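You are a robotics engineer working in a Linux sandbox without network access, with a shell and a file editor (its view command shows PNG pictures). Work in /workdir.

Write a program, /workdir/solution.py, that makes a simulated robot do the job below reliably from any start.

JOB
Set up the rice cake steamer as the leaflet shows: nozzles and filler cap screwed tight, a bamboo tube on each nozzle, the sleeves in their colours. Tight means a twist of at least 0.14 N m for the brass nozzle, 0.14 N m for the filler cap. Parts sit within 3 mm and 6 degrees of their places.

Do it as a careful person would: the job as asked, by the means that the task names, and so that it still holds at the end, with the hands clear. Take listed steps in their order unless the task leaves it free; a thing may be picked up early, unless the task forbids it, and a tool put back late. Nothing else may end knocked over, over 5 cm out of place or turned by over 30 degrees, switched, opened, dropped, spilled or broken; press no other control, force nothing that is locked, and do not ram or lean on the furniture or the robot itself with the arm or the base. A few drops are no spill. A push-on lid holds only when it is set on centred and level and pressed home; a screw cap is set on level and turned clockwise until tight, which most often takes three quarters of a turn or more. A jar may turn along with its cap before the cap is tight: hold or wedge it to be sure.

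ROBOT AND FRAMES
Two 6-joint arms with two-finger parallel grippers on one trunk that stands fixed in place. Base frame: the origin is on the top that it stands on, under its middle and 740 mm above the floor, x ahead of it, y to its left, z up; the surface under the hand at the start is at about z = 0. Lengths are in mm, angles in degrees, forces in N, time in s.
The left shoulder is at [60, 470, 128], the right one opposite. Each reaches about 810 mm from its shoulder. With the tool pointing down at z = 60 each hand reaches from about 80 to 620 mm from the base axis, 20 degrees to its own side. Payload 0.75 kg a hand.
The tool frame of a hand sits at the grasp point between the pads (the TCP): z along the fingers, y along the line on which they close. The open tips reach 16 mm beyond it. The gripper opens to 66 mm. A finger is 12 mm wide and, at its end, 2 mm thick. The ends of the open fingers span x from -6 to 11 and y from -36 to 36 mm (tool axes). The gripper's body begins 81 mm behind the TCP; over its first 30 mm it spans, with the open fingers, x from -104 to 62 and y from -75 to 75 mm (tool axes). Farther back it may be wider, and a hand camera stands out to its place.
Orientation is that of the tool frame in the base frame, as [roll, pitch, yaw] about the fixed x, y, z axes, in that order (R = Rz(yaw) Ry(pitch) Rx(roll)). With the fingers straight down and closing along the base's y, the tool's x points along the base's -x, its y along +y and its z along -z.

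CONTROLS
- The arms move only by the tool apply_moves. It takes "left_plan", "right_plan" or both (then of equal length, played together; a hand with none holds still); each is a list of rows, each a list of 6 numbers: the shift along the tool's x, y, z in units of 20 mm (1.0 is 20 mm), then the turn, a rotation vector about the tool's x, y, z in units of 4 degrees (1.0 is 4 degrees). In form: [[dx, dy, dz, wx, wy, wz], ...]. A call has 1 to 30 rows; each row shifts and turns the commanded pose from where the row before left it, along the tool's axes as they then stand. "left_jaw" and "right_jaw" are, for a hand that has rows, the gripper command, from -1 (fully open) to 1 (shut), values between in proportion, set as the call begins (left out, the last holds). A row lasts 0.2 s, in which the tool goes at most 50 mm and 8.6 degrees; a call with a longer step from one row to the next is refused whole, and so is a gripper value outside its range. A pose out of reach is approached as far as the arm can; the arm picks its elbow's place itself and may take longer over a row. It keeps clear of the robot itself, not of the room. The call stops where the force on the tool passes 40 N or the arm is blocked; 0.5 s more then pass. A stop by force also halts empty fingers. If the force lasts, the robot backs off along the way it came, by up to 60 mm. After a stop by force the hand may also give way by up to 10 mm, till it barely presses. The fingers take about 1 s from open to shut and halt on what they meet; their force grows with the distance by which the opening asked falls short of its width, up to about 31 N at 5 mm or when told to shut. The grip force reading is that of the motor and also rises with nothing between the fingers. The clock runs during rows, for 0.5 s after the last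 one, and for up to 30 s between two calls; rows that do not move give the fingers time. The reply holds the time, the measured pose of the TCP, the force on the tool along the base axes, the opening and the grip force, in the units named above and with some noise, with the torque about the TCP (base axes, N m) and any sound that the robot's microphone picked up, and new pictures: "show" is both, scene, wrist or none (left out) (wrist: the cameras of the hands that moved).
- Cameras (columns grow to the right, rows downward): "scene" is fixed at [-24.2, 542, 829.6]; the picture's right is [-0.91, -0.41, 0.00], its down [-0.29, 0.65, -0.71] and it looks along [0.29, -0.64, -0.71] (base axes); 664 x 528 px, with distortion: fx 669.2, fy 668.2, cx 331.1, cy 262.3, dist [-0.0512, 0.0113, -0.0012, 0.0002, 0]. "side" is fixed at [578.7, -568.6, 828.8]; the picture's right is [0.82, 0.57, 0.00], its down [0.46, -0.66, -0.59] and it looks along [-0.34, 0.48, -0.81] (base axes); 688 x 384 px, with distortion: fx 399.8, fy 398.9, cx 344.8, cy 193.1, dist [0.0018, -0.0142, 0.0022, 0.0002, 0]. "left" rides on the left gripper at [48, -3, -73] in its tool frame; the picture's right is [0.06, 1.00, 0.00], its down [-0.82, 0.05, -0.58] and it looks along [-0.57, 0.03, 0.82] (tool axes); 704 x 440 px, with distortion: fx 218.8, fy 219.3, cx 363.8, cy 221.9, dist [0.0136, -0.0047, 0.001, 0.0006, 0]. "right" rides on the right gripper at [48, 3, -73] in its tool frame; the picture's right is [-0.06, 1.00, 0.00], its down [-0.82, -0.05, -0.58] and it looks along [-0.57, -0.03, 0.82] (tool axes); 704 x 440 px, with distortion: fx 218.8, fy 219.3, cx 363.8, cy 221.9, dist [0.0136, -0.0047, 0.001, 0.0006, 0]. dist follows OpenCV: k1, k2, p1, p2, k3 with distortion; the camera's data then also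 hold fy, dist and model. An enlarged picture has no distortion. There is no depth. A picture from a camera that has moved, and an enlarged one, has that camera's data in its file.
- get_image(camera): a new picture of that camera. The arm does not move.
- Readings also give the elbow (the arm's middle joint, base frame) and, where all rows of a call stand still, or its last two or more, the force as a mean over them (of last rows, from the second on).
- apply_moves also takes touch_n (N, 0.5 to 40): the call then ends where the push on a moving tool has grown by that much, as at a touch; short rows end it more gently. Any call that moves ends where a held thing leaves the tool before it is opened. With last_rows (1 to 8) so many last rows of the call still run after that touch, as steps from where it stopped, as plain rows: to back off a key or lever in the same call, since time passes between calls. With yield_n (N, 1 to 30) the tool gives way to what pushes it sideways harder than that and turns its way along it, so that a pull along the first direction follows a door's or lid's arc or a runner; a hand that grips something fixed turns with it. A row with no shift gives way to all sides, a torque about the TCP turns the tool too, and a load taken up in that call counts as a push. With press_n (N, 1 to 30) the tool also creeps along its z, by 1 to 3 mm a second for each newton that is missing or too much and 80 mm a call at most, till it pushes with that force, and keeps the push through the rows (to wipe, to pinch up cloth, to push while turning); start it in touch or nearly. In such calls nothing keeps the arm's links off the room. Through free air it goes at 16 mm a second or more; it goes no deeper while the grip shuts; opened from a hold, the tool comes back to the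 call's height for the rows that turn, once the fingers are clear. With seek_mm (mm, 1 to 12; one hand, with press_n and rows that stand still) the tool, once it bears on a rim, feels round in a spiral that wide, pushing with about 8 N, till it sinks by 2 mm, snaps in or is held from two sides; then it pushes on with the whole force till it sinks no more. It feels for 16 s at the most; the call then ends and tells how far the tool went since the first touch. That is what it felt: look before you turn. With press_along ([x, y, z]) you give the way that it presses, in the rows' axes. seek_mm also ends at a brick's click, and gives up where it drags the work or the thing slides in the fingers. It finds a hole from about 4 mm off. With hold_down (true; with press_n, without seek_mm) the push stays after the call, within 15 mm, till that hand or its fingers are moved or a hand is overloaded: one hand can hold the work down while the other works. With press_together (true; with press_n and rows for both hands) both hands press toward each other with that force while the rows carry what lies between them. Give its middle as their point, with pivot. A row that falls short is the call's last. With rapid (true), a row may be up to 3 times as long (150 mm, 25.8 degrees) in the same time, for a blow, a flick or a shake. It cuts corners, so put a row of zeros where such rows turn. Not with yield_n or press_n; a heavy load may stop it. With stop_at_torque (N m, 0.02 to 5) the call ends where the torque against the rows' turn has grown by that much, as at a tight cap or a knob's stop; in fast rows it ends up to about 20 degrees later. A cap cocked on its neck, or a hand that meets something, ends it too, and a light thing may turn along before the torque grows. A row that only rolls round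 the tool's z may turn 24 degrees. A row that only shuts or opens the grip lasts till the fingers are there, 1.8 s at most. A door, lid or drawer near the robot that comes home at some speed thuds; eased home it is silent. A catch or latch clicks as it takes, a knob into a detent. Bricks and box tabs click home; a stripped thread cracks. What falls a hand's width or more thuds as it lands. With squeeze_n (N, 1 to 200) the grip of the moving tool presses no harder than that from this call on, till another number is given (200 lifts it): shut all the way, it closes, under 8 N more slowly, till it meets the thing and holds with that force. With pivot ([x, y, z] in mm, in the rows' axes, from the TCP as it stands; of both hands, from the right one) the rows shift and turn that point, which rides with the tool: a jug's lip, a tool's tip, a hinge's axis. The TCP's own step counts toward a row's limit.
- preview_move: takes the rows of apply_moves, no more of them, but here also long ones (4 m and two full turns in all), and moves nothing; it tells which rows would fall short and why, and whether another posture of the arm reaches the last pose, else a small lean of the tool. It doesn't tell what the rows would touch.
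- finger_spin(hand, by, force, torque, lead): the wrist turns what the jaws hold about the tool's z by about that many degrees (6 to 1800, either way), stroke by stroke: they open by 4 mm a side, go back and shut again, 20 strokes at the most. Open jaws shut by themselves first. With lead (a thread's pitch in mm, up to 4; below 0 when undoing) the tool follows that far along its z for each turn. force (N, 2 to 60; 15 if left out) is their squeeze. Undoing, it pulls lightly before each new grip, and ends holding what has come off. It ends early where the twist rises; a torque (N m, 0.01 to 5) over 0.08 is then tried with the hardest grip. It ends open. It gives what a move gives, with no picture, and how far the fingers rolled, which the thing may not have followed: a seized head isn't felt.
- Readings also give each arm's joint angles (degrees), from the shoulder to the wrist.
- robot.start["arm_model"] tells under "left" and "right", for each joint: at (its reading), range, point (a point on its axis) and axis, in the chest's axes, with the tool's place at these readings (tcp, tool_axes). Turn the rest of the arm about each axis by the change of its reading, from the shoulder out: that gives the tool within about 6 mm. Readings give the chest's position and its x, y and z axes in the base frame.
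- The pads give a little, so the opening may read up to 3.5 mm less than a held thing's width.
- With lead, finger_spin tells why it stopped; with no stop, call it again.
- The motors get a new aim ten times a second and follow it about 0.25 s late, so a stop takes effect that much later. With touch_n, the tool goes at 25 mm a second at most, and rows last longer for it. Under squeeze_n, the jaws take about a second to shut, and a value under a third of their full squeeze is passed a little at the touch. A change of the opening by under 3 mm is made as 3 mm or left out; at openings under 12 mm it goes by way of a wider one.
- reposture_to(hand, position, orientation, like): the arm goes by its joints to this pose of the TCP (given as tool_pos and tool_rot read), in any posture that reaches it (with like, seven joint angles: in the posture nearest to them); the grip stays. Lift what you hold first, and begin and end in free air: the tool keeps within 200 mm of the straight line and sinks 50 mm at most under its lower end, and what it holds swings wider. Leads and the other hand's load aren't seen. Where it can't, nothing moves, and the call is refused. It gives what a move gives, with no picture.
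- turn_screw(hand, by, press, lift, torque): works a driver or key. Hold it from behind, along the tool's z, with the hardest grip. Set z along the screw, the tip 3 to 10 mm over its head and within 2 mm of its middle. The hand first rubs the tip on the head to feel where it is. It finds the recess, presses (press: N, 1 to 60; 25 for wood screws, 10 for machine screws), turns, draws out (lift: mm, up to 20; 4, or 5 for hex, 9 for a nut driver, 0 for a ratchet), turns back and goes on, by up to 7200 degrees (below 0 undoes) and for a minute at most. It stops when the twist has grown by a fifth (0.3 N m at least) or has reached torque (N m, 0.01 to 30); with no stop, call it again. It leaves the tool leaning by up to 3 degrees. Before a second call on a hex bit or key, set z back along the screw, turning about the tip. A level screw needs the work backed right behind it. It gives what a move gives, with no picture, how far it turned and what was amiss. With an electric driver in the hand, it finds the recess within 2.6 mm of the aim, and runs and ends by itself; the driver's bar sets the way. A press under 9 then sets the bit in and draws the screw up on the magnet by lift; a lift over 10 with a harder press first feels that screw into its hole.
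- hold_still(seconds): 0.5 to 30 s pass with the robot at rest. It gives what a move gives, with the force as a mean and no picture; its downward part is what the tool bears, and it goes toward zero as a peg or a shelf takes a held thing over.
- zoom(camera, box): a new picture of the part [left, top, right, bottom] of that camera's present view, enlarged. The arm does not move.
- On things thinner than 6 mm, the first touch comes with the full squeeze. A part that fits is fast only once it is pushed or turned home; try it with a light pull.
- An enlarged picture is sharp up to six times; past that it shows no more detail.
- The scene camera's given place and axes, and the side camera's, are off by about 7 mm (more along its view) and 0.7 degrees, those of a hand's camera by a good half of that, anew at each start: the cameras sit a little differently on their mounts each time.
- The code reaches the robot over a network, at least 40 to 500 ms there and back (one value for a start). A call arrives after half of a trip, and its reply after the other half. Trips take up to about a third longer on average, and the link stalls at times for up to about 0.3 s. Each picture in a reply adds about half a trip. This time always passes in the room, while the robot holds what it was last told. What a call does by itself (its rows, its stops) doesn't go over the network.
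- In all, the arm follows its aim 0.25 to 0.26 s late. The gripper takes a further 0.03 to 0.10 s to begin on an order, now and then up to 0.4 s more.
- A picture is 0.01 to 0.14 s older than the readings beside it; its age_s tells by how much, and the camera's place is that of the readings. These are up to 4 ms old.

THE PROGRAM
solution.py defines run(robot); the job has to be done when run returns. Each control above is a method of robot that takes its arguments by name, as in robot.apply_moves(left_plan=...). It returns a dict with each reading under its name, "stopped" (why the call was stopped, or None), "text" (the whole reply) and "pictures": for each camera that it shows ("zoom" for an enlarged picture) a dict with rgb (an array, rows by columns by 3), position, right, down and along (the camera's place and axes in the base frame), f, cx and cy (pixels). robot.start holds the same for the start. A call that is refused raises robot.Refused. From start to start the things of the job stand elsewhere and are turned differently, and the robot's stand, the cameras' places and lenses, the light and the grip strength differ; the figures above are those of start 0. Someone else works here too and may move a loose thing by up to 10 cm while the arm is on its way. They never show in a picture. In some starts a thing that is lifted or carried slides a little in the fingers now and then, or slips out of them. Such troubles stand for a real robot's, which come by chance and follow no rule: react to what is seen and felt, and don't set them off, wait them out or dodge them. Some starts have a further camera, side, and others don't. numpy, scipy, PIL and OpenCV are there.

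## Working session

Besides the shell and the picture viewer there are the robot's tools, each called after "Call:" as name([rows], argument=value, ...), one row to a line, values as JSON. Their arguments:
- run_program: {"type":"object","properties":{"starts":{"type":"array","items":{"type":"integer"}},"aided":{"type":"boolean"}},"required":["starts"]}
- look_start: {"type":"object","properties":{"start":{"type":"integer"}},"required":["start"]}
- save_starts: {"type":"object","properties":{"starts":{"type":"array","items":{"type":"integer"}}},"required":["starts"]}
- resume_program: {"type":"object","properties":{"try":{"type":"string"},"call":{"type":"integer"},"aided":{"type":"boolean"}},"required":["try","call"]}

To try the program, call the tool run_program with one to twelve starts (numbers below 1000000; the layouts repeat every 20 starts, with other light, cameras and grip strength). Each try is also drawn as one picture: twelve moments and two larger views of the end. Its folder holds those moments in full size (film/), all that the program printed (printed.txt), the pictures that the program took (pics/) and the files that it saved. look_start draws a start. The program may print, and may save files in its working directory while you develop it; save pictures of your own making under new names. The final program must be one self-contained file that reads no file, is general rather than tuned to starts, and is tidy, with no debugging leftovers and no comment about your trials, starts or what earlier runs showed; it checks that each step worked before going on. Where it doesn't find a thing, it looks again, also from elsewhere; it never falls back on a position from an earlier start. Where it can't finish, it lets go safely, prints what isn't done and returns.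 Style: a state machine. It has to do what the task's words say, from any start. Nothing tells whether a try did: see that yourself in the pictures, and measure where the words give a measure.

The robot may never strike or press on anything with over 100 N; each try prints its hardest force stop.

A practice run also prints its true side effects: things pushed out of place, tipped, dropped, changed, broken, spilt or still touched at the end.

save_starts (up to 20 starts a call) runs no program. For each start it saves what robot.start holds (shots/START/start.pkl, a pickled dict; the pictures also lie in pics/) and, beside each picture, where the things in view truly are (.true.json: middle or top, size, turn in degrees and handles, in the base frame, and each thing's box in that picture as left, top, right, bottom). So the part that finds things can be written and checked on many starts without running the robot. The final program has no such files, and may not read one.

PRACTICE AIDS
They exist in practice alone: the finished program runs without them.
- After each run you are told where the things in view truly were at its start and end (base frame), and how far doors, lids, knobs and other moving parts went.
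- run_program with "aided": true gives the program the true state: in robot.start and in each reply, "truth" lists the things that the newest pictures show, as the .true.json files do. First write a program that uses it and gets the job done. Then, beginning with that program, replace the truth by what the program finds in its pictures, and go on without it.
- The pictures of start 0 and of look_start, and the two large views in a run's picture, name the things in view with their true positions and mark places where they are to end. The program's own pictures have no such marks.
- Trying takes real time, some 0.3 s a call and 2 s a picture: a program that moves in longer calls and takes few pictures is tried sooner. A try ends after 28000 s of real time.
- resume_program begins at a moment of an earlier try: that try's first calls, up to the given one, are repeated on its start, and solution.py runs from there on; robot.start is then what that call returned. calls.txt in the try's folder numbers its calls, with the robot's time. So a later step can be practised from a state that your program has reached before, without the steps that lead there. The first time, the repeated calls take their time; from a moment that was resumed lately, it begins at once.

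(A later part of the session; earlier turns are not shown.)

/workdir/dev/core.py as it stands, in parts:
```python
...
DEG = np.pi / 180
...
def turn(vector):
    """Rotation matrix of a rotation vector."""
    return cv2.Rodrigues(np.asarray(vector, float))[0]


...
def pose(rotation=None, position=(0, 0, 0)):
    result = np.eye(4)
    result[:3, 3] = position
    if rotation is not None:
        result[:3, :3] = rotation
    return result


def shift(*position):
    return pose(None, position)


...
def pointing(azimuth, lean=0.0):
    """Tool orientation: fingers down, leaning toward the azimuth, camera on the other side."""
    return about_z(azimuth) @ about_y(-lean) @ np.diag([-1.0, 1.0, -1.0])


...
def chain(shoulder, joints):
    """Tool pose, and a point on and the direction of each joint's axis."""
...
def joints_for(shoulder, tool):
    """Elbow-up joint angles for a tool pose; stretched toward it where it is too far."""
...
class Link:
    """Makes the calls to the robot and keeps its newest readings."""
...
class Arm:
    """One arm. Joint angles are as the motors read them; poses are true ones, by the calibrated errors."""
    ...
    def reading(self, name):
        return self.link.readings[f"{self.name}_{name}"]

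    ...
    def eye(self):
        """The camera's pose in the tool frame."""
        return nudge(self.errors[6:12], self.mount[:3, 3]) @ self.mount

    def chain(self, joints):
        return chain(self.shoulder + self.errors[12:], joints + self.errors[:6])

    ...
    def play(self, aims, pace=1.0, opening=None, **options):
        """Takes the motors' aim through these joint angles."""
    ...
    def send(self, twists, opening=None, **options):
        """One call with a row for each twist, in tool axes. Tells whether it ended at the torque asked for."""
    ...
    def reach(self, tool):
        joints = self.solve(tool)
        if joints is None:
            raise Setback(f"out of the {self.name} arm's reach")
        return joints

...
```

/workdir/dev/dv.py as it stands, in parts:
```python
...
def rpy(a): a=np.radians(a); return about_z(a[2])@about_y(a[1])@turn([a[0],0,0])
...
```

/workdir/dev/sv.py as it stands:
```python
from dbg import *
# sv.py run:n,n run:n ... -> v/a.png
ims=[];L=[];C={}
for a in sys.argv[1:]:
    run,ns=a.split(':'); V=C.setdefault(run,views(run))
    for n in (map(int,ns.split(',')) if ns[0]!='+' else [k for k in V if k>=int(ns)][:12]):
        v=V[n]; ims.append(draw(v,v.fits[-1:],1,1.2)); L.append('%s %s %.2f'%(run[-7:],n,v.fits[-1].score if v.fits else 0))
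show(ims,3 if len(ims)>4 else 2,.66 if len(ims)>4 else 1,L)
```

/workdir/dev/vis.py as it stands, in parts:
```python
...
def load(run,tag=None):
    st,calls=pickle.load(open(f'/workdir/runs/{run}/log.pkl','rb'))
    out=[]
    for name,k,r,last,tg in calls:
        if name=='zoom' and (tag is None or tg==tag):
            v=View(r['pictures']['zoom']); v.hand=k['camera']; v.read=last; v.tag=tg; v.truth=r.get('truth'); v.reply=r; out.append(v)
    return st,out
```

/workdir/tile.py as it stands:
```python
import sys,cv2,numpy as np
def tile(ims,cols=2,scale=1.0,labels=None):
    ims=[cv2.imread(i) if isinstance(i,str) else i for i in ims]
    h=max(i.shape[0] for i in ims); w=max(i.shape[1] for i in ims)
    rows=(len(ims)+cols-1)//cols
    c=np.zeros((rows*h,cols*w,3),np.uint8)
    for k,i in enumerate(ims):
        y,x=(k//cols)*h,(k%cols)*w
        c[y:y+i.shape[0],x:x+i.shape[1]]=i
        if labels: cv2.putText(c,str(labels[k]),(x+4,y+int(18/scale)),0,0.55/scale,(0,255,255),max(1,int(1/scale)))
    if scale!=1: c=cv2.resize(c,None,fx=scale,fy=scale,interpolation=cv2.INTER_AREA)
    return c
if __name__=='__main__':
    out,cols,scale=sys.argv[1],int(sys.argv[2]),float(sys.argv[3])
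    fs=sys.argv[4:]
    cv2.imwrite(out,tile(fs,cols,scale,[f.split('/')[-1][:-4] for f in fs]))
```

```bash
cd /workdir && grep -n "" runs/019_start221/log.txt | tail -112 | cut -c1-170; cd dev && python3 sv.py 019_start204:351,353,355 019_start221:+484
```

```text
780:  glide r [322.7   1.2 153.7] F[ 7. 12.  7.] tw0.01 o29.6 miss [ 0.2 -0.2  1.3] rot [ 0.1 -0.1  0.2] 
781:  glide r [322.8   1.4 153.7] F[5. 8. 7.] tw0.04 o29.6 miss [ 0.2 -0.1  1.3] rot [ 0.2 -0.1  0.3] f3
782:KEPT k424_fasten call 424
783:> fasten #424 t601
784: > push #424 t601 right tube
785:  glide r [322.8   1.4 153.7] F[ 0. -1.  1.] tw0.05 o29.6 miss [ 0.2 -0.1  0. ] rot [ 0.2 -0.1  0.3] f6
786:  glide r [322.8   1.2 153.7] F[ 0. -0.  4.] tw-0.03 o29.6 miss [ 0.4 -0.3 -0. ] rot [ 0.1 -0.1  0.3] f9
787:  glide r [322.6   1.1 153.6] F[ 0. -0.  8.] tw0.06 o29.6 miss [ 0.3 -0.5 -0.1] rot [ 0.1 -0.1  0.3] f12
788:  glide r [322.1   0.8 151.1] F[-1. -4.  6.] tw0.03 o29.6 miss [-0.1 -1.1 -2.5] rot [-0.3  0.1  0.1] f15
789:  glide r [322.    0.9 147.4] F[-2. -5.  9.] tw0.02 o29.6 miss [-0.5 -1.4 -3.7] rot [-0.7  0.4  0.1] f16
790:  glide r [321.8   0.4 141.7] F[ 6. 11. 12.] tw-0.03 o29.6 miss [-1.  -2.2 -5.7] rot [-0.6  0.3  0.1] f17
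791:  glide r [322.1   0.9 137.3] F[-5. -9. 11.] tw0.01 o29.6 miss [-1.2 -2.3 -4.4] rot [-0.7  0.5  0.1] f18
792:  glide r [322.    0.7 137.1] F[ 3.  6. 20.] tw-0.02 o29.6 miss [-1.6 -2.8 -0.2] rot [-0.2  0.2  0.2] f19
793:  glide r [322.1   0.5 135.9] F[-6. -9. 16.] tw0.03 o29.7 miss [-1.8 -3.5 -1.2] rot [-0.3  0.2  0.1] f22
794:  glide r [322.    0.6 135.5] F[-5. -9. 22.] tw0.05 o29.6 miss [-2.1 -3.9 -0.4] rot [-0.4  0.4  0.3] f25
795:  glide r [322.1   0.7 135.4] F[ -4. -10.  27.] tw-0.01 o29.6 miss [-2.3 -4.4 -0.1] rot [-0.6  0.3  0.2] f28
796:  glide r [322.1   0.7 135.5] F[ -5. -11.  29.] tw0.07 o29.6 miss [-2.6 -4.8  0.1] rot [-0.7  0.4  0.2] f30
797:  glide r [322.1   0.8 135.5] F[ -9. -18.  26.] tw0.02 o29.6 miss [-2.9 -5.1 -0. ] rot [-0.7  0.4  0.2] f30
798:  > release #437 t612 right
799:   jaws 45.0 r [321.2   2.3 135.6] F[ 6. 12.  1.] tw0.06 o44.6
800: > withdraw #439 t613 right tube
801:  glide r [320.2   0.7 142.9] F[ 0.  1. -7.] tw0.04 o44.6 miss [-1.  -1.6 -0.7] rot [-0.2  0.1 -0. ] 
802:  glide r [320.9   2.1 224.9] F[ -8. -14.  -8.] tw-0.02 o44.6 miss [-0.2 -0.2  7.8] rot [ 0.7 -0.4 -0.2] 
803:> check #441 t617
804: > inspect #441 t617 right tube
805:  travel r [292.3 -44.5 264. ] F[ -5. -10.  -8.] tw0.04 o65.6 [ 62.  27.  42.  -2. 107.  24.]
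806:  > sight_boiler #442 t618 right
807:   fit #443 0.88 n257 rot [-0.  -0.1 -0. ] d [ 0.1 -0.3  0.1] at [305.5 -49.4   0.1] tilt 0.1 | steamer boil [ 2. -1.  6.] tilt 0
808:  fit #443 0.84 n77 rot [ 0.3  0.6 -0. ] d [ 1.  -0.5 -0.2] at [321.9   0.2  93.4] tilt 0.6 | bamboo tube [ 2. -1. -0.] tilt 1
809:  fit #443 0.84 n77 rot [0.4 0.5 0. ] d [ 0.7 -0.8 -2.5] at [321.8   0.1  94. ] tilt 0.5 | bamboo tube [ 2. -1. -1.] tilt 1
810:  fit #443 0.48 n76 rot [0.4 0.5 0. ] d [ 0.9 -0.6 -0. ] at [322.    0.3  99.5] tilt 0.5 | bamboo tube [ 2. -1. -6.] tilt 1
811:  fit #443 0.48 n76 rot [0.6 0.  0. ] d [ 0.1 -1.1 -0.5] at [322.1   0.2 102. ] tilt 0.6 | bamboo tube [ 2. -1. -9.] tilt 1
812:  fit #443 0.48 n80 rot [0.8 0.3 0. ] d [ 0.4 -1.3 -1. ] at [321.8   0.4 104.5] tilt 0.8 | bamboo tube [  2.  -1. -12.] tilt 1
813:  fit #443 0.41 n82 rot [ 0.2  0.7 -0. ] d [ 1.3 -0.4 -0.1] at [321.9   0.1 108.4] tilt 0.7 | bamboo tube [  1.  -1. -15.] tilt 1
814:  fit #443 0.42 n81 rot [-0.1  1.1 -0. ] d [1.9 0.2 1.1] at [321.8   0.1 112.6] tilt 1.0 | bamboo tube [  1.  -1. -20.] tilt 1
815:  fit #443 0.44 n83 rot [ 0.2  0.5 -0. ] d [ 1.2 -0.5 -0.3] at [322.2   0.1 114.2] tilt 0.5 | bamboo tube [  1.  -1. -21.] tilt 1
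816:KEPT k443_choose call 443
817:> choose #443 t618
818:> fetch #443 t618
819: > approach #443 t618 right tube
820:  travel r [ 418.3 -333.1  157.8] F[9. 3. 3.] tw0.03 o44.6 [ 19.  -5. 108.   3.  62.  -9.]
821:  > sight #444 t622 right tube
822:   fit #445 0.78 n108 rot [-0.1  0.  -0. ] d [-0.8 -0.3  1. ] at [ 415.4 -333.5    4. ] tilt 0.1 | bamboo tube [-2. -2.  0.] tilt 0
823:  glide r [ 414.5 -333.2  130.7] F[ 2. -1.  4.] tw-0.05 o44.6 miss [-0.9  0.3  2.7] rot [ 0.  -0.5 -0.1] 
824:  glide r [ 414.9 -332.6  127.4] F[-7. -3. -2.] tw0.00 o44.6 miss [-0.6  0.9 -0.6] rot [-0.1 -0.1 -0.1] 
825:  > sight #447 t625 right tube
826:   fit #448 0.84 n152 rot [-0.   0.1 -0. ] d [-0.2 -0.1  1.2] at [ 415.  -333.7    5.2] tilt 0.1 | bamboo tube [-2. -1. -1.] tilt 0
827:  glide r [ 416.2 -332.8   58.8] F[2. 1. 5.] tw0.08 o44.6 miss [1.2 0.9 1.6] rot [-0.  -0.2  0.1] 
828:  glide r [ 414.3 -333.4   49.8] F[2. 0. 4.] tw0.10 o44.6 miss [-0.7  0.3 -0.4] rot [-0.  -0.2  0.2] 
829:  > grasp #450 t629 right tube
830:   jaws 0 r [ 414.7 -333.7   49.1] F[-5. -2.  5.] tw-0.05 o29.7
831: > lift #451 t630 right
832:  glide r [ 413.6 -333.6   49.4] F[-0.  0. -7.] tw0.10 o29.7 miss [-1.3  0.1 -3.7] rot [0.  0.4 0.3] 
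833:  glide r [ 413.1 -333.9   53.7] F[ 2. -1. -8.] tw-0.06 o29.7 miss [-2.3 -0.1 -5.4] rot [-0.   0.9  0.3] 
834:  glide r [ 412.5 -333.7   61.3] F[ 1.  1. -8.] tw-0.08 o29.7 miss [-2.9  0.1 -5.8] rot [0.  1.  0.4] 
835:KEPT k455_set_on call 455
836:MOVE the tube 1 right cost 0.3 1.4 lean 16
837:> set_on #455 t636
838: > hover #455 t636 right
839:  travel r [357.4 -53.9 210.2] F[-10. -12.  -7.] tw-0.00 o29.7 [ 50.  22.  63.   9.  83. -33.]
840:  > sight_held #456 t639 right
841:   fit #457 0.83 n49 rot [ 0.3 -0.   0. ] d [-0.2 -1.7  0.3] at [359.4 -54.7 167.2] tilt 1.3 | bamboo tube [ 1. -1. -1.] tilt 1
842:  > sight_boiler #457 t639 right
843:   fit #458 0.87 n187 rot [0.  0.  0.1] d [0.  0.1 0.2] at [305.4 -49.1   0.2] tilt 0.0 | steamer boil [ 2. -1.  6.] tilt 0
844: > sight_seat #458 t639 right
845:  fit #459 0.85 n270 rot [-0.  0.  0.] d [-0.3  0.5 -0.3] at [357.2 -52.1  77.6] tilt 0.0 | brass nozzle [ 2. -2.  0.] tilt 0
846: > enter #459 t639 right
847:  glide r [358.9 -50.2 175.1] F[-0.  1.  4.] tw0.02 o29.7 miss [1.9 0.7 2.1] rot [-0.2 -0.4 -0.1] 
848:  > sight_held #460 t641 right
849:   fit #461 0.81 n48 rot [-0.2  0.  -0. ] d [0.  0.2 0.1] at [359.6 -51.5 131.8] tilt 0.5 | bamboo tube [ 2. -1. -2.] tilt 1
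850:  glide r [357.6 -51.2 162.1] F[ 8. 10.  2.] tw-0.00 o29.7 miss [ 0.1 -0.5 -3.8] rot [-0.3  0.3  0.1] 
851:  glide r [357.6 -51.8 156.8] F[10. 12.  2.] tw-0.01 o29.7 miss [ 0.1 -1.  -4.1] rot [-0.2  0.3 -0.1] 
852:  glide r [357.  -51.3 160.5] F[ 1.  0. -7.] tw0.01 o29.7 miss [-0.5 -0.5 -0.4] rot [-0.2  0.4 -0.1] 
853:  glide r [357.3 -50.9 160.4] F[11. 14.  3.] tw0.02 o29.7 miss [-0.   0.1 -0.5] rot [0.  0.  0.3] 
854:  glide r [357.7 -50.5 156.7] F[6. 6. 5.] tw-0.02 o29.7 miss [0.6 0.6 2.8] rot [ 0.2 -0.2  0.2] 
855:  glide r [357.  -50.9 154.2] F[6. 6. 6.] tw0.03 o29.6 miss [-0.2  0.1  0.3] rot [ 0.2 -0.2  0.2] f3
856:KEPT k467_fasten call 467
857:> fasten #467 t647
858: > push #467 t647 right tube
859:  glide r [357.  -50.9 154.3] F[2. 4. 4.] tw0.01 o29.6 miss [-0.2  0.1  0.1] rot [ 0.2 -0.2  0.2] f6
860:  glide r [357.  -51.1 154.3] F[0. 1. 4.] tw0.01 o29.6 miss [-0.4 -0.1 -0. ] rot [ 0.1 -0.2  0.3] f9
861:  glide r [357.2 -51.  154.2] F[-6. -7.  3.] tw-0.03 o29.6 miss [-0.4 -0.  -0.1] rot [-0.2  0.1  0.3] f12
862:  glide r [356.8 -51.7 152.4] F[ 6.  8. 11.] tw-0.02 o29.6 miss [-0.8 -0.7 -1.8] rot [-0.2 -0.   0.3] f15
863:  glide r [356.9 -51.5 148.1] F[-4. -5.  9.] tw0.03 o29.6 miss [-1.  -1.  -4.3] rot [-0.4  0.2  0.2] f18
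864:  glide r [357.5 -51.  145. ] F[ 2.  2. 13.] tw-0.00 o29.6 miss [-0.7 -0.8 -3.1] rot [-0.5  0.3  0.2] f19
865:  glide r [357.3 -51.5 139.2] F[ 7. 10. 14.] tw0.00 o29.6 miss [-0.8 -1.3 -5.8] rot [-0.5  0.3  0.1] f20
866:  glide r [357.  -51.8 137.7] F[ 1.  3. 15.] tw-0.01 o29.6 miss [-1.  -2.  -1.5] rot [-0.2  0.1  0.1] f21
867:  glide r [357.1 -51.8 136.2] F[-2. -4. 19.] tw0.07 o29.7 miss [-1.1 -2.5 -1.5] rot [-0.1  0.2  0.2] f24
868:  glide r [357.2 -51.7 135.7] F[-11. -15.  21.] tw-0.01 o29.6 miss [-1.1 -2.9 -0.5] rot [-0.3  0.3  0.2] f27
869:  glide r [357.3 -51.6 135.6] F[-5. -8. 29.] tw-0.03 o29.6 miss [-1.  -3.3 -0.1] rot [-0.3  0.3  0.2] f30
870:  glide r [357.3 -51.5 135.6] F[-5. -8. 29.] tw-0.01 o29.6 miss [-1.  -3.6 -0. ] rot [-0.3  0.3  0.2] f30
871:  > release #479 t657 right
872:   jaws 45.0 r [355.5 -50.4 133.8] F[ 6.  8. -1.] tw0.03 o44.6
873: > withdraw #481 t658 right tube
874:  glide r [355.5 -50.1 143.6] F[ 1.  1. -6.] tw0.00 o44.6 miss [0.1 0.3 1.8] rot [ 0.1  0.1 -0.2] 
875:  glide r [354.9 -51.7 220.2] F[-6. -8. -6.] tw0.00 o44.6 miss [-0.6 -1.2  4.1] rot [ 0.4 -0.3  0. ] 
876:> check #483 t662
877: > inspect #483 t662 right tube
878:  travel r [ 350.2 -115.3  251.6] F[10. 10.  6.] tw0.01 o65.6 [ 43.  10.  72.  17.  86. -53.]
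879:  > sight_boiler #484 t663 right
880:   fit #485 0.90 n283 rot [-0.1  0.2 -0.3] d [-0.4  0.2 -1.2] at [304.7 -49.1  -1.2] tilt 0.2 | steamer boil [ 2. -1.  8.] tilt 0
881:  fit #485 0.88 n97 rot [-0.8  1.9  0. ] d [3.4 1.1 1.3] at [356.9 -52.9  93.3] tilt 2.3 | bamboo tube [ 1. -1.  1.] tilt 2
882:  fit #485 0.88 n97 rot [-0.5  1.9 -0. ] d [ 3.4  0.3 -0.9] at [356.9 -53.1  94.2] tilt 2.2 | bamboo tube [ 1. -0. -0.] tilt 2
883:  fit #485 0.41 n103 rot [ 0.1  1.1 -0. ] d [ 2.1 -0.2  0.2] at [357.1 -52.5  98.2] tilt 1.3 | bamboo tube [ 2. -0. -4.] tilt 2
884:  fit #485 0.41 n104 rot [ 0.7  1.  -0. ] d [ 1.9 -1.3 -1.1] at [357.1 -52.4  99.9] tilt 1.4 | bamboo tube [ 2.  0. -6.] tilt 2
885:  fit #485 0.43 n107 rot [-0.3  1.1 -0. ] d [ 2.1  0.5 -0.8] at [357.2 -52.6 103.2] tilt 1.3 | bamboo tube [ 2. -1. -9.] tilt 2
886:  fit #485 0.41 n109 rot [-0.5  1.   0. ] d [2.1 0.9 0.8] at [357.4 -52.6 107.8] tilt 1.3 | bamboo tube [  1.  -1. -14.] tilt 2
887:  fit #485 0.41 n109 rot [ 0.4  1.2 -0. ] d [ 2.4 -0.8  0.1] at [357.3 -52.5 110.1] tilt 1.4 | bamboo tube [  1.  -0. -16.] tilt 2
888:  fit #485 0.37 n110 rot [-0.4  1.2  0. ] d [ 2.2  0.7 -0.1] at [357.2 -52.5 112.9] tilt 1.5 | bamboo tube [  2.  -1. -19.] tilt 2
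889: SETBACK the tube is not home #485 t663
890:KEPT k485_recover call 485
891:> recover #485 t663
```

View /workdir/v/a.png

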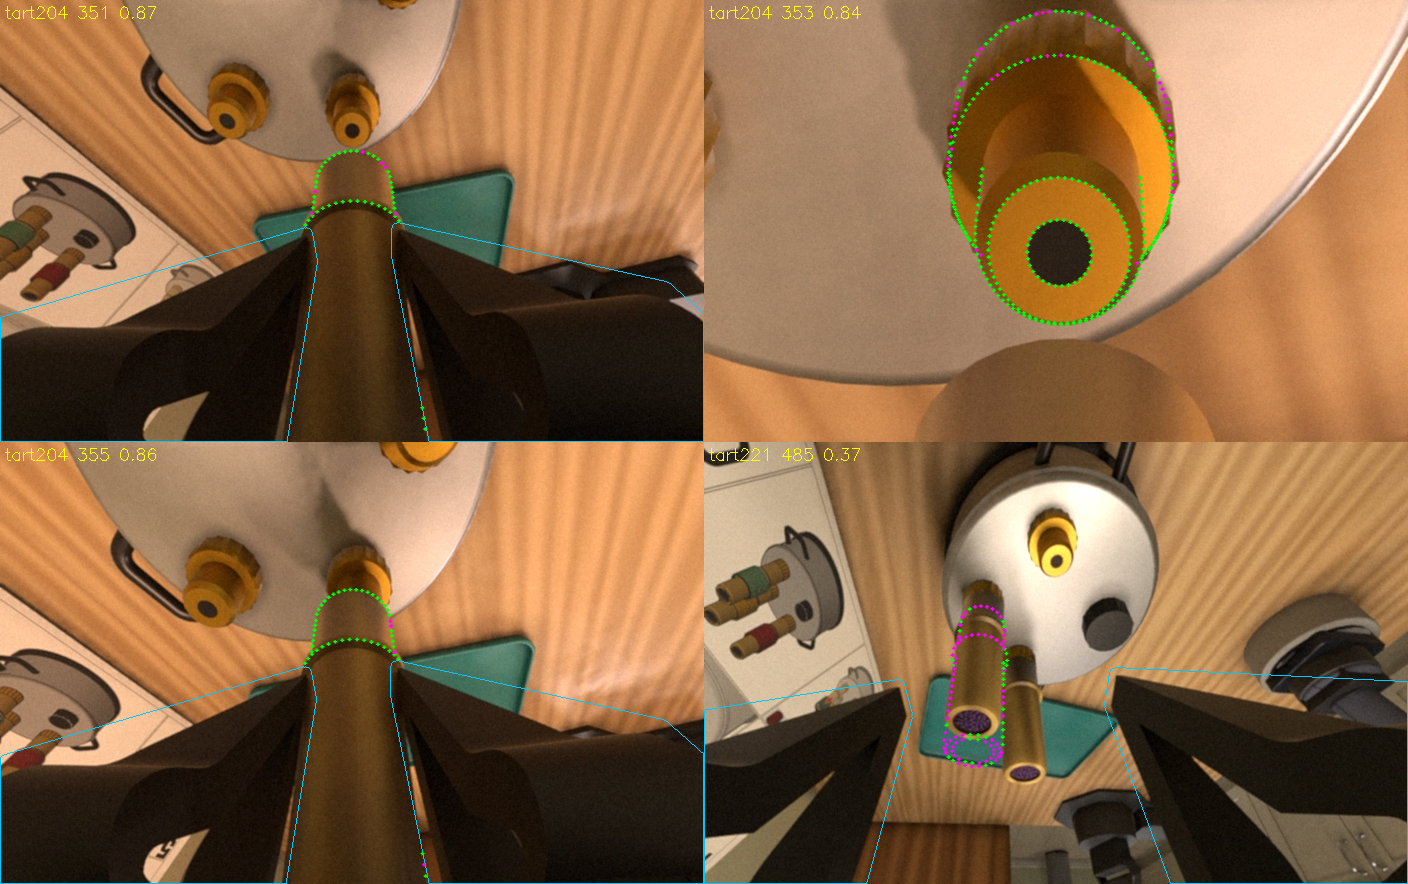

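```bash
cd /workdir && cat dev/lag.py dev/lag2.py dev/base.py dev/plot.py; ls -la runs/*/log*.pkl runs/*/x*.pkl 2>/dev/null | awk '{print $5,$9}'; sed -n 355,359p runs/019_start204/calls.txt | cut -c1-300
```

```text
import sys; sys.path.insert(0,'/workdir/dev')
from base import *; from kin import *
np.set_printoptions(precision=2,suppress=True,linewidth=200)
for run in ['005_start3','005_start9','005_start17','005_start6']:
    st,calls=pickle.load(open(f'/workdir/runs/{run}/log.pkl','rb'))
    for h in('left','right'):
        S=shoulder(h); p,R=np.array(st[h+'_tool_pos']),rpy(st[h+'_tool_rot']); rows=[]
        for name,k,r,_,_ in calls:
            if name!='apply_moves' or h+'_plan' not in k: continue
            qs=[ik(S,p,R)]
            for row in k[h+'_plan']:
                p=p+R@np.array(row[:3])*20; R=R@rotv(np.radians(np.array(row[3:])*4)); qs.append(ik(S,p,R))
            if r['stopped']: print('stopped'); break
            q=ik(S,np.array(r[h+'_tool_pos']),rpy(r[h+'_tool_rot']))
            P,Rt,pts,ax=chain(S,q)
            rows.append((np.degrees(qs[-1]-q),np.degrees(qs[-1]-qs[-2]),[np.cross(pts[3]-pts[j],[0,0,-1])@ax[j] if j<3 else np.cross(P-pts[j],[0,0,-1])@ax[j] for j in range(6)]))
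        lag,v,g=map(np.array,zip(*rows))
        print(run,h)
        for j in range(6):
            m=abs(v[:,j])>.7
            A=np.c_[np.sign(v[m,j]),np.ones(m.sum()),g[m,j]/300*(j in(1,2,4)),v[m,j]]
            x=np.linalg.lstsq(A,lag[m,j],rcond=None)[0]; print('  j',j,'n',m.sum(),'band,const,grav,vel',x,'rms %.3f'%np.std(A@x-lag[m,j]))
print(r['text'])
from dv import *
from scipy.optimize import least_squares
for run in ['005_start3','005_start9','005_start17','005_start6']:
    st,calls=pickle.load(open(f'/workdir/runs/{run}/log.pkl','rb'))
    for h in('left','right'):
        S=np.array([60,470*(1 if h=='left' else -1),128.]); T0=pose(rpy(st[h+'_tool_rot']),st[h+'_tool_pos']); T=T0; data=[]
        for name,k,r,_,_ in calls:
            if name!='apply_moves' or h+'_plan' not in k: continue
            Ts=[T]
            for row in k[h+'_plan']:
                T=T@pose(turn(np.radians(np.array(row[3:])*4)),np.array(row[:3])*20); Ts.append(T)
            if r['stopped']: print('stopped'); break
            q=joints_for(S,pose(rpy(r[h+'_tool_rot']),r[h+'_tool_pos']))
            v=joints_for(S,Ts[-1])-joints_for(S,Ts[-2])
            P,pts,ax=chain(S,q); g=np.cross(P[:3,3]-P[:3,2]*120-pts,-UP); g=(g*ax).sum(1)/300; g[5]=0
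            data.append((T,q,v/DEG,g))
        def res(p):
            D=nudge(np.r_[p[:3]*DEG,p[3:6]],T0[:3,3]); out=[]
            for T,q,v,g in data:
                lag=(joints_for(S,D@T)-q)/DEG; lag=(lag+180)%360-180
                out.append((lag-p[6:12]*np.sign(v)-p[12:18]*g-p[18:24]*v)*(abs(v)>.5))
            return np.r_[np.ravel(out),p[12:18]*.02]
        s=least_squares(res,np.zeros(24),loss='soft_l1',f_scale=.1); r=res(s.x)[:-6].reshape(-1,6); p=s.x
        C=nudge(np.r_[p[:3]*DEG,p[3:6]],T0[:3,3])@T0
        print(run,h,'D',p[:6],'start rot',st[h+'_tool_rot'],'cmd tilt %.2f'%(180-tilt(C)/DEG)); print('   band',p[6:12],'sag',p[12:18],'vel',p[18:24]*10,'rms',np.sqrt((r**2).sum(0)/(r!=0).sum(0)))
import numpy as np, cv2, json, pickle
from scipy.spatial.transform import Rotation as Rot
def rotv(v): return Rot.from_rotvec(v).as_matrix()
def rpy(a): return Rot.from_euler('xyz',a,degrees=True).as_matrix()
def logr(R): return Rot.from_matrix(R).as_rotvec()
def down(yaw,pitch=0.0):
    """camera on the side opposite to yaw, fingers leaning by pitch toward yaw"""
    return rpy([0,0,yaw])@rpy([0,-pitch,0])@np.diag([-1.,1,-1])
class Log:
    def __init__(s,robot):
        s.r=robot; s.calls=[]; s.last=robot.start; s.start=robot.start; s.Refused=robot.Refused
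    def __getattr__(s,name):
        def f(**k):
            r=getattr(s.r,name)(**k)
            if 'left_tool_pos' in r: s.last=r
            s.calls.append((name,k,r,s.last if name in('zoom','get_image') else None,s.__dict__.get('tag')))
            return r
        return f
    def save(s): pickle.dump((s.start,s.calls),open('log.pkl','wb'))
class Arm:
    def __init__(s,bot,name):
        s.bot=bot; s.name=name; s.sync()
    def pose(s):
        r=s.bot.last; return np.array(r[s.name+'_tool_pos']),rpy(r[s.name+'_tool_rot'])
    def sync(s): s.p,s.R=s.pose()
    def go(s,p,R=None,step=30,turn=8,**k):
        p=np.array(p,float); R=s.R if R is None else R
        w=logr(s.R.T@R); n=int(max(1,np.ceil(np.linalg.norm(p-s.p)/step),np.ceil(np.degrees(np.linalg.norm(w))/turn)))
        d=(p-s.p)/n; rows=[]; Rc=s.R
        for i in range(n):
            rows.append([*(Rc.T@d/20),*(np.degrees(w)/n/4)]); Rc=Rc@rotv(w/n)
        rows=[[float(x) for x in r] for r in rows]
        if 'jaw' in k: k[s.name+'_jaw']=k.pop('jaw')
        for i in range(0,n,30):
            r=s.bot.apply_moves(**{s.name+'_plan':rows[i:i+30]},**k)
            if r['stopped']: print('STOP',r['stopped']); s.sync(); return r
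        s.p,s.R=p,R
        return r
    def cam(s):
        p,R=s.pose(); sg=1 if s.name=='left' else -1
        A=np.array([[0.06*sg,1,0],[-.82,.05*sg,-.575],[-.574,.033*sg,.818]])
        return p+R@np.array([48,-3*sg,-73.]),A@R.T
    def zoom_at(s,P,rad):
        c,A=s.cam(); q=A@(np.array(P)-c); u,v=363.8+218.8*q[0]/q[2],221.9+219.3*q[1]/q[2]; h=219*rad/q[2]
        h=min(h,219); v=np.clip(v,h,440-h); u=np.clip(u,h*1.6,704-h*1.6)
        return s.bot.zoom(camera=s.name,box=[int(u-h*1.6),int(v-h),int(u+h*1.6),int(v+h)])
import numpy as np,cv2
def plot(series,w=520,h=260,title=''):
    im=np.full((h,w,3),255,np.uint8); allx=np.concatenate([np.array(s[0],float) for s in series]); ally=np.concatenate([np.array(s[1],float) for s in series])
    x0,x1,y0,y1=allx.min(),allx.max()+1e-9,ally.min(),ally.max()+1e-9
    f=lambda x,y:(int(45+(x-x0)/(x1-x0)*(w-55)),int(h-20-(y-y0)/(y1-y0)*(h-40)))
    for y in np.linspace(y0,y1,5): cv2.line(im,f(x0,y),f(x1,y),(225,225,225)); cv2.putText(im,'%.2f'%y,(0,f(x0,y)[1]+4),0,.38,(0,0,0))
    for x in np.linspace(x0,x1,5): cv2.putText(im,'%.1f'%x,(f(x,y0)[0]-15,h-4),0,.38,(0,0,0))
    for (X,Y),c in zip(series,[(0,0,220),(0,150,0),(220,0,0),(0,140,200),(150,0,150),(80,80,80)]*5):
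        P=[f(x,y) for x,y in zip(X,Y)]
        for a,b in zip(P,P[1:]): cv2.line(im,a,b,c,1,cv2.LINE_AA)
        for a in P: cv2.circle(im,a,2,c,-1)
    cv2.putText(im,title,(50,14),0,.5,(0,0,0)); return im
39525455 runs/004_start10/log.pkl
56333093 runs/005_start17/log.pkl
56336050 runs/005_start3/log.pkl
56334249 runs/005_start6/log.pkl
56335812 runs/005_start9/log.pkl
13081769 runs/006_start3/log.pkl
355 551.0 s zoom
356 552.1 s apply_moves
357 553.3 s apply_moves
358 555.1 s apply_moves
359 555.9 s apply_moves
```

```bash
cd /workdir/dev && cat > lag3.py <<'E'
from dv import *
for run in ['005_start3','005_start9','005_start17','005_start6']:
    st,calls=pickle.load(open(f'/workdir/runs/{run}/log.pkl','rb'))
    for h in('left','right'):
        S=np.array([60,470*(1 if h=='left' else -1),128.]); data=[]
        for name,k,r,_,_ in calls:
            if name!='apply_moves' or h+'_plan' not in k: continue
            q=joints_for(S,pose(rpy(r[h+'_tool_rot']),r[h+'_tool_pos']))
            P,pts,ax=chain(S,q); F=np.array(r[h+'_force']); M=np.array(r[h+'_ft_torque'])*1e3
            tau=-(np.cross(ax,P[:3,3]-pts)@F+ax@M)/1e3
            data.append(tau)
        data=np.array(data); print(run,h,len(data))
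        if run.endswith('t3') and h=='left': print(data.round(2))
        print('  pos',np.array([np.median(c[c>0]) if (c>0).any() else 0 for c in data.T]).round(2),'neg',np.array([np.median(c[c<0]) if (c<0).any() else 0  for c in data.T]).round(2))
print(r['text'][:900])
E
python3 lag3.py
```

```text
005_start3 left 28
[[-0.21 -0.03  2.69 -0.16  1.91  0.04]
 [ 0.14 -1.33 -3.63  0.29 -2.42 -0.05]
 [-0.19  1.17  1.38  0.26  0.5   0.03]
 [-0.75 -0.79 -3.27  0.19 -1.86 -0.04]
 [ 0.04  1.19  1.55  0.24  0.15 -0.06]
 [ 0.99 -0.76 -3.4  -0.75 -1.77 -0.03]
 [ 0.28 -0.59 -2.3   0.05 -0.79  0.02]
 [ 1.37 -0.65 -3.22 -0.7  -1.77 -0.02]
 [-0.28 -1.32 -3.2   0.39 -1.16 -0.02]
 [-0.08  0.01  2.93 -0.06  1.72  0.  ]
 [ 0.83 -0.51 -2.73 -0.42 -1.23 -0.03]
 [-0.02 -0.66 -3.49  0.17 -1.92 -0.  ]
 [ 0.12  0.17  2.48  0.29  1.06 -0.08]
 [-0.24 -0.87 -3.18  0.29 -1.27  0.03]
 [ 0.76 -1.27 -4.03 -0.27 -2.37  0.01]
 [-0.28  0.23  4.03  0.13  2.61  0.02]
 [-0.2   0.21  2.45  0.33  1.17 -0.02]
 [-0.01 -1.46 -3.6   0.14 -1.97 -0.01]
 [-0.78 -0.25  2.84  0.54  2.25 -0.01]
 [ 0.49 -1.05 -3.54 -0.17 -2.06 -0.02]
 [-0.29 -0.52 -3.42 -0.13 -1.92  0.01]
 [-0.01 -1.08 -3.77  0.25 -2.19  0.02]
 [-0.55 -0.87 -3.49  0.76 -1.82  0.04]
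 [ 0.2   0.16  3.36  0.24  2.41 -0.02]
 [ 0.93 -0.52 -3.13 -0.58 -1.63  0.01]
 [ 0.38 -1.06 -3.88 -0.09 -2.64  0.  ]
 [-0.11  1.38  1.34  0.15  0.39  0.06]
 [ 0.03 -0.08  2.71  0.07  1.81 -0.04]]
  pos [0.38 0.22 2.69 0.24 1.72 0.02] neg [-0.21 -0.78 -3.42 -0.22 -1.86 -0.02]
005_start3 right 28
  pos [0.25 0.36 2.85 0.13 1.78 0.02] neg [-0.22 -0.71 -3.31 -0.16 -1.87 -0.01]
005_start9 left 28
  pos [0.41 0.32 2.45 0.14 1.54 0.02] neg [-0.29 -0.73 -3.05 -0.14 -1.8  -0.02]
005_start9 right 28
  pos [0.39 0.45 2.56 0.21 1.53 0.02] neg [-0.6  -0.77 -2.89 -0.12 -1.47 -0.03]
005_start17 left 28
  pos [0.3  0.35 2.06 0.21 1.31 0.02] neg [-0.29 -0.51 -2.7  -0.23 -1.6  -0.03]
005_start17 right 28
  pos [0.25 0.17 2.73 0.22 1.64 0.03] neg [-0.36 -0.44 -2.89 -0.19 -1.44 -0.01]
005_start6 left 28
  pos [0.56 0.29 2.61 0.2  1.81 0.02] neg [-0.41 -0.68 -3.35 -0.35 -1.99 -0.02]
005_start6 right 28
  pos [0.2  0.29 2.81 0.14 1.42 0.03] neg [-0.29 -0.76 -3.24 -0.17 -1.7  -0.02]
4.34 times; it has an f, cx and cy of its own
```

```bash
cd /workdir/dev && cat > lag3.py <<'E'
from dv import *
for run in ['005_start3','005_start6']:
    st,calls=pickle.load(open(f'/workdir/runs/{run}/log.pkl','rb'))
    for h in('left',):
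        S=np.array([60,470*(1 if h=='left' else -1),128.]); T=pose(rpy([180,0,180]),np.array(st[h+'_tool_pos'])+[0,0,7]); data=[]
        for name,k,r,_,_ in calls:
            if name!='apply_moves' or h+'_plan' not in k: continue
            Ts=[T]
            for row in k[h+'_plan']:
                T=T@pose(turn(np.radians(np.array(row[3:])*4)),np.array(row[:3])*20); Ts.append(T)
            q=joints_for(S,pose(rpy(r[h+'_tool_rot']),r[h+'_tool_pos']))
            v=joints_for(S,Ts[-1])-joints_for(S,Ts[-2])
            P,pts,ax=chain(S,q); F=np.array(r[h+'_force']); M=np.array(r[h+'_ft_torque'])*1e3
            tf=-np.cross(ax,P[:3,3]-pts)@F/1e3; tm=-ax@M/1e3; tw=-np.cross(ax,pts[3]-pts)@F/1e3
            data.append((np.sign(v),tf,tm,tw,(joints_for(S,T)-q)/DEG))
            if run.endswith('t3') and len(data)<14: print(np.sign(v).astype(int),tf.round(1),tm.round(2),tw[:3].round(1),data[-1][4].round(1))
        s,tf,tm,tw,lag=map(np.array,zip(*data))
        for j in range(6):
            A=np.c_[tf[:,j],tm[:,j],tw[:,j]] if j<3 else np.c_[tf[:,j],tm[:,j]]
            x=np.linalg.lstsq(A,s[:,j],rcond=None)[0]; print(j,x.round(2),'rms %.2f'%np.std(A@x-s[:,j]))
        for j in range(6):
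            A=np.c_[tf,tm][:,[0,1,2,3,4,6,7,8,9,10,11]]
            x=np.linalg.lstsq(A,s[:,j],rcond=None)[0]; print(' ',j,x.round(1),'rms %.2f'%np.std(A@x-s[:,j]))
E
python3 lag3.py
```

```text
[ 1 -1  1 -1  1  1] [-0.2 -0.3  2.4 -0.1  1.6  0. ] [-0.04  0.29  0.29 -0.03  0.29  0.04] [-0.2 -1.9  0.8] [-0.1 -0.5 -0.3  0.1  0.4 -0.4]
[-1  1 -1  1  1  1] [ 0.1 -1.6 -3.9  0.2 -2.7 -0. ] [ 0.05  0.23  0.23  0.1   0.23 -0.05] [ 0.3  1.1 -1.2] [ 0.3  1.1 -3.3  0.1  1.5  0.5]
[ 1  1 -1 -1  1  1] [-0.   0.9  1.1  0.4  0.1 -0. ] [-0.18  0.29  0.29 -0.11  0.36  0.03] [0.1 0.7 1. ] [-0.1  0.  -0.2 -0.6  0.4 -0.2]
[-1  1 -1  1  1 -1] [-0.8 -1.  -3.5  0.1 -2.1 -0. ] [ 0.1   0.22  0.22  0.11  0.23 -0.04] [-0.3  1.  -1.5] [ 0.1  0.2 -1.6  0.3  0.7 -0.3]
[ 1  1  1 -1 -1  1] [-0.1  1.5  1.8  0.3  0.5 -0. ] [ 0.17 -0.28 -0.28 -0.06 -0.32 -0.06] [-0.   1.   1.3] [-0.3 -0.2 -0.2 -0.1  0.  -0.8]
[ 1  1 -1 -1  1  1] [ 1.1 -0.9 -3.6 -0.6 -2.   0. ] [-0.09  0.18  0.18 -0.12  0.2  -0.03] [ 0.1  0.8 -1.9] [ 0.1 -0.  -1.1 -0.4  0.4 -0.3]
[-1  1 -1  1  1 -1] [ 0.3 -0.9 -2.6  0.  -1.1 -0. ] [-0.05  0.27  0.27  0.01  0.27  0.02] [ 0.2  0.2 -1.5] [ 0.3  0.5 -1.7 -0.1  0.8 -0.1]
[ 1  1 -1 -1  1  1] [ 1.5 -0.9 -3.5 -0.6 -2.1 -0. ] [-0.16  0.26  0.26 -0.1   0.31 -0.02] [ 0.3  0.7 -1.8] [ 0.   0.5 -1.8 -0.5  0.6 -0.2]
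[-1  1 -1  1  1 -1] [-0.4 -1.6 -3.5  0.3 -1.5  0. ] [ 0.07  0.29  0.29  0.11  0.3  -0.02] [-0.  -0.2 -2.1] [ 0.   0.1 -1.7  0.3  1.1 -0.2]
[-1 -1  1  1 -1 -1] [-0.1  0.2  3.2 -0.1  1.9 -0. ] [ 0.03 -0.23 -0.23  0.09 -0.23  0.  ] [-0.2 -1.7  1.2] [ 0.  -0.6 -0.5  0.  -0.2 -0.3]
[ 1  1 -1 -1  1  1] [ 1.  -0.8 -3.  -0.3 -1.5 -0. ] [-0.13  0.24  0.24 -0.1   0.27 -0.03] [ 0.3  0.6 -1.6] [ 0.1  0.2 -1.5 -0.3  0.9 -0.4]
[-1  1 -1  1  1 -1] [-0.  -1.  -3.9  0.1 -2.3 -0. ] [ 0.02  0.36  0.36  0.11  0.36 -0.  ] [ 0.   1.3 -1.6] [-0.2  0.  -1.4  0.1  0.7 -0.7]
[ 1 -1  1 -1 -1  1] [-0.   0.5  2.8  0.4  1.4  0. ] [ 0.14 -0.29 -0.29 -0.11 -0.32 -0.08] [ 0.2 -1.   1.4] [ 0.1 -0.4 -0.4 -0.6 -0.2 -0.3]
0 [ 0.18 -3.65  1.  ] rms 0.84
1 [-0.23  1.03  0.49] rms 0.45
2 [0.26 0.03 0.08] rms 0.32
3 [-0.19 10.2 ] rms 0.40
4 [-0.02  3.42] rms 0.17
5 [ 0.   -1.87] rms 1.00
  0 [ 0.4 -0.2  0.2  0.4 -0.2 -0.5  1.6  1.6 -6.8 -2.8  2.1] rms 0.57
  1 [-0.1  0.5 -0.6  1.2  0.3 -3.5 -2.7 -2.7 -0.1  5.  -5.9] rms 0.31
  2 [-0.1 -0.3  0.5 -0.2 -0.3  1.7  3.   3.  -2.4 -5.5  2.5] rms 0.27
  3 [ 0.1  0.  -0.1  0.4 -0.  -1.9 -1.2 -1.2 10.7  1.2  0.7] rms 0.31
  4 [-0.1 -0.1  0.  -0.2 -0.  -0.2  0.9  0.9 -0.3  1.7 -1.8] rms 0.14
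  5 [ 0.7 -0.2  0.7  0.6 -0.9 -3.3  1.9  1.9 -1.6 -3.2 -2.7] rms 0.67
0 [ 0.28 -2.24 -1.18] rms 0.95
1 [-0.34 -0.37  0.55] rms 0.29
2 [0.14 0.74 0.44] rms 0.11
3 [0.01 7.6 ] rms 0.39
4 [-0.11  3.8 ] rms 0.39
5 [-0.   -6.57] rms 0.98
  0 [ 0.1 -0.   0.3 -0.9 -0.3  3.1 -5.2 -5.2 -5.9 11.4 -0.7] rms 0.47
  1 [ 0.1  0.3 -0.4  0.  -0.   2.5 -1.8 -1.8 -0.9  3.4 -0. ] rms 0.20
  2 [-0.  -0.   0.5  0.4 -0.3 -1.1  0.6  0.6 -0.3 -0.9 -0.2] rms 0.11
  3 [-0.  -0.  -0.1  0.4  0.1 -2.7  3.3  3.3  7.4 -6.6  1.4] rms 0.37
  4 [-0.1 -0.4 -0.   0.3  0.  -4.8  4.1  4.1  0.7 -5.3 -1.9] rms 0.31
  5 [-0.2 -0.4  0.8 -1.8 -1.   3.2 -4.  -4.  -4.9  8.9 -1. ] rms 0.62
```

```bash
cd /workdir && head -12 dev/dv.py && cp solution.py dev/driver.py && cat solution.py && cat > solution.py <<'E'
import sys; sys.path.insert(0,'/workdir/dev')
from dv import *
def run(robot):
    link=Link(robot); A=[Arm(link,'left'),Arm(link,'right')]; rng=np.random.default_rng(1); out=[]
    for arm,rs in zip(A,((500,330),(530,430))):
        az=-arm.side*70*DEG; arm.touching=True
        def rec(tag,pace):
            out.append((arm.name,tag,pace,arm.aim.copy(),arm.joints,np.array(arm.reading('force')),np.array(arm.reading('ft_torque'))))
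        for r in rs:
            T=pose(pointing(az),(60+r*np.cos(az),470*arm.side+r*np.sin(az),175)); q=arm.reach(T)
            arm.play([arm.reach(shift(-30*np.cos(az),-30*np.sin(az),40)@T)],.8); rec((r,'far'),.8)
            for pace in (.3,.1,.5):
                arm.play([q],pace); rec((r,'down'),pace)
                arm.send([np.zeros(6)]); rec((r,'wait'),0)
                arm.play([arm.reach(shift(-10*np.cos(az),-10*np.sin(az),30)@T)],pace); rec((r,'up'),pace)
            arm.play([q],.3); rec((r,'down'),.3)
            for j in (1,2):
                for s in [1]*4+[-1]*8+[1]*4:
                    arm.play([arm.aim+np.eye(6)[j]*s*.25*DEG],.1); rec((r,'step%d'%j),.1)
            for i in range(20):
                arm.play([q+rng.normal(size=6)*[.25,.6,.6,.3,.3,.3]*DEG],.1); rec((r,'rand'),.1)
        arm.play([arm.rest],.8)
    pickle.dump(out,open('fr.pkl','wb'))
E
```

```text
import sys,pickle,time; sys.path.insert(0,'/workdir/dev'); sys.path.insert(0,'/workdir')
from core import *
import core
from tile import tile
np.set_printoptions(precision=2,suppress=True,linewidth=200)
def rpy(a): a=np.radians(a); return about_z(a[2])@about_y(a[1])@turn([a[0],0,0])
def draw(v,fits,z=1,gain=1):
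    im=cv2.resize(np.clip(v.image*gain,0,255).astype(np.uint8)[:,:,::-1],None,fx=z,fy=z,interpolation=cv2.INTER_CUBIC).copy()
    cs,_=cv2.findContours(v.masked,cv2.RETR_LIST,cv2.CHAIN_APPROX_SIMPLE); cv2.drawContours(im,[(c*z).astype(np.int32) for c in cs],-1,(255,200,0),1)
    for f in fits if isinstance(fits,list) else [fits]:
        if f is None or not len(f.points): continue
        for p,g in zip(v.project(place(f.pose,f.points)),f.marks):
import sys; sys.path.insert(0,'/workdir/dev')
from dbg import *
def run(robot): drive(robot)
```

Call:
run_program(starts=[204,221])

```text
start 204: the program ran to its end; ended at 261 s after 254 calls; force stops 0; side effects: none; picture: runs/020_start204/film.png
truly, at the start (base frame, mm): steamer boiler middle [199.0, -7.0, 45.0], turned 10.0 degrees; bamboo tube middle [94.0, -315.0, 55.0], turned -42.0 degrees; red rattan sleeve middle [273.0, -197.0, 24.0], turned -94.0 degrees; bamboo tube middle [267.0, -277.0, 59.0], turned -94.0 degrees; yellow rattan sleeve middle [362.0, -204.0, 24.0], turned -94.0 degrees; bamboo tube middle [357.0, -283.0, 59.0], turned -94.0 degrees; green rattan sleeve middle [85.0, -230.0, 20.0], turned -14.0 degrees; brass nozzle middle [156.0, 232.0, 22.0], turned -100.0 degrees; brass nozzle middle [218.0, 296.0, 22.0], turned -100.0 degrees; brass nozzle middle [264.0, 212.0, 22.0], turned -100.0 degrees; filler cap middle [322.0, 278.0, 14.0], turned -100.0 degrees; bamboo tray middle [270.0, -237.0, 9.0], turned -94.0 degrees; rice cake steamer leaflet middle [539.0, 38.0, 133.0], turned -89.0 degrees; nozzle tray middle [232.0, 258.0, 7.0], turned -100.0 degrees
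truly, at the end (base frame, mm): steamer boiler middle [199.0, -7.0, 45.0], turned 10.0 degrees; bamboo tube middle [94.0, -315.0, 55.0], turned -42.0 degrees; red rattan sleeve middle [273.0, -197.0, 24.0], turned -94.0 degrees; bamboo tube middle [267.0, -277.0, 59.0], turned -94.0 degrees; yellow rattan sleeve middle [362.0, -204.0, 24.0], turned -94.0 degrees; bamboo tube middle [357.0, -283.0, 59.0], turned -94.0 degrees; green rattan sleeve middle [85.0, -230.0, 20.0], turned -14.0 degrees; brass nozzle middle [156.0, 232.0, 22.0], turned -100.0 degrees; brass nozzle middle [218.0, 296.0, 22.0], turned -100.0 degrees; brass nozzle middle [264.0, 212.0, 22.0], turned -100.0 degrees; filler cap middle [322.0, 278.0, 14.0], turned -100.0 degrees; nozzle tray middle [232.0, 258.0, 7.0], turned -100.0 degrees; bamboo tray middle [270.0, -237.0, 9.0], turned -94.0 degrees

start 221: the program ran to its end; ended at 243 s after 254 calls; force stops 0; side effects: none; picture: runs/020_start221/film.png
truly, at the start (base frame, mm): steamer boiler middle [305.0, -51.0, 45.0], turned -91.0 degrees; bamboo tube middle [142.0, -340.0, 55.0], turned 44.0 degrees; red rattan sleeve middle [320.0, -261.0, 24.0], turned -87.0 degrees; bamboo tube middle [325.0, -340.0, 59.0], turned -87.0 degrees; yellow rattan sleeve middle [410.0, -255.0, 24.0], turned -87.0 degrees; bamboo tube middle [414.0, -335.0, 59.0], turned -87.0 degrees; green rattan sleeve middle [132.0, -236.0, 20.0], turned 54.0 degrees; brass nozzle middle [223.0, 180.0, 22.0], turned -103.0 degrees; brass nozzle middle [288.0, 242.0, 22.0], turned -103.0 degrees; brass nozzle middle [330.0, 156.0, 22.0], turned -103.0 degrees; filler cap middle [390.0, 219.0, 14.0], turned -103.0 degrees; nozzle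 tray middle [300.0, 204.0, 7.0], turned -103.0 degrees; bamboo tray middle [322.0, -300.0, 9.0], turned -87.0 degrees; rice cake steamer leaflet middle [580.0, -55.0, 133.0], turned -90.0 degrees
truly, at the end (base frame, mm): steamer boiler middle [305.0, -51.0, 45.0], turned -91.0 degrees; bamboo tube middle [142.0, -340.0, 55.0], turned 44.0 degrees; red rattan sleeve middle [320.0, -261.0, 24.0], turned -87.0 degrees; bamboo tube middle [325.0, -340.0, 59.0], turned -87.0 degrees; yellow rattan sleeve middle [410.0, -255.0, 24.0], turned -87.0 degrees; bamboo tube middle [414.0, -335.0, 59.0], turned -87.0 degrees; green rattan sleeve middle [132.0, -236.0, 20.0], turned 54.0 degrees; brass nozzle middle [223.0, 180.0, 22.0], turned -103.0 degrees; brass nozzle middle [288.0, 242.0, 22.0], turned -103.0 degrees; brass nozzle middle [330.0, 156.0, 22.0], turned -103.0 degrees; filler cap middle [390.0, 219.0, 14.0], turned -103.0 degrees; bamboo tray middle [322.0, -300.0, 9.0], turned -87.0 degrees; soy sauce cruet middle [350.0, 730.0, 171.0], turned -90.0 degrees; nozzle tray middle [300.0, 204.0, 7.0], turned -103.0 degrees; polvoron press leaflet middle [363.0, 830.0, 443.0], turned -90.0 degrees
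```

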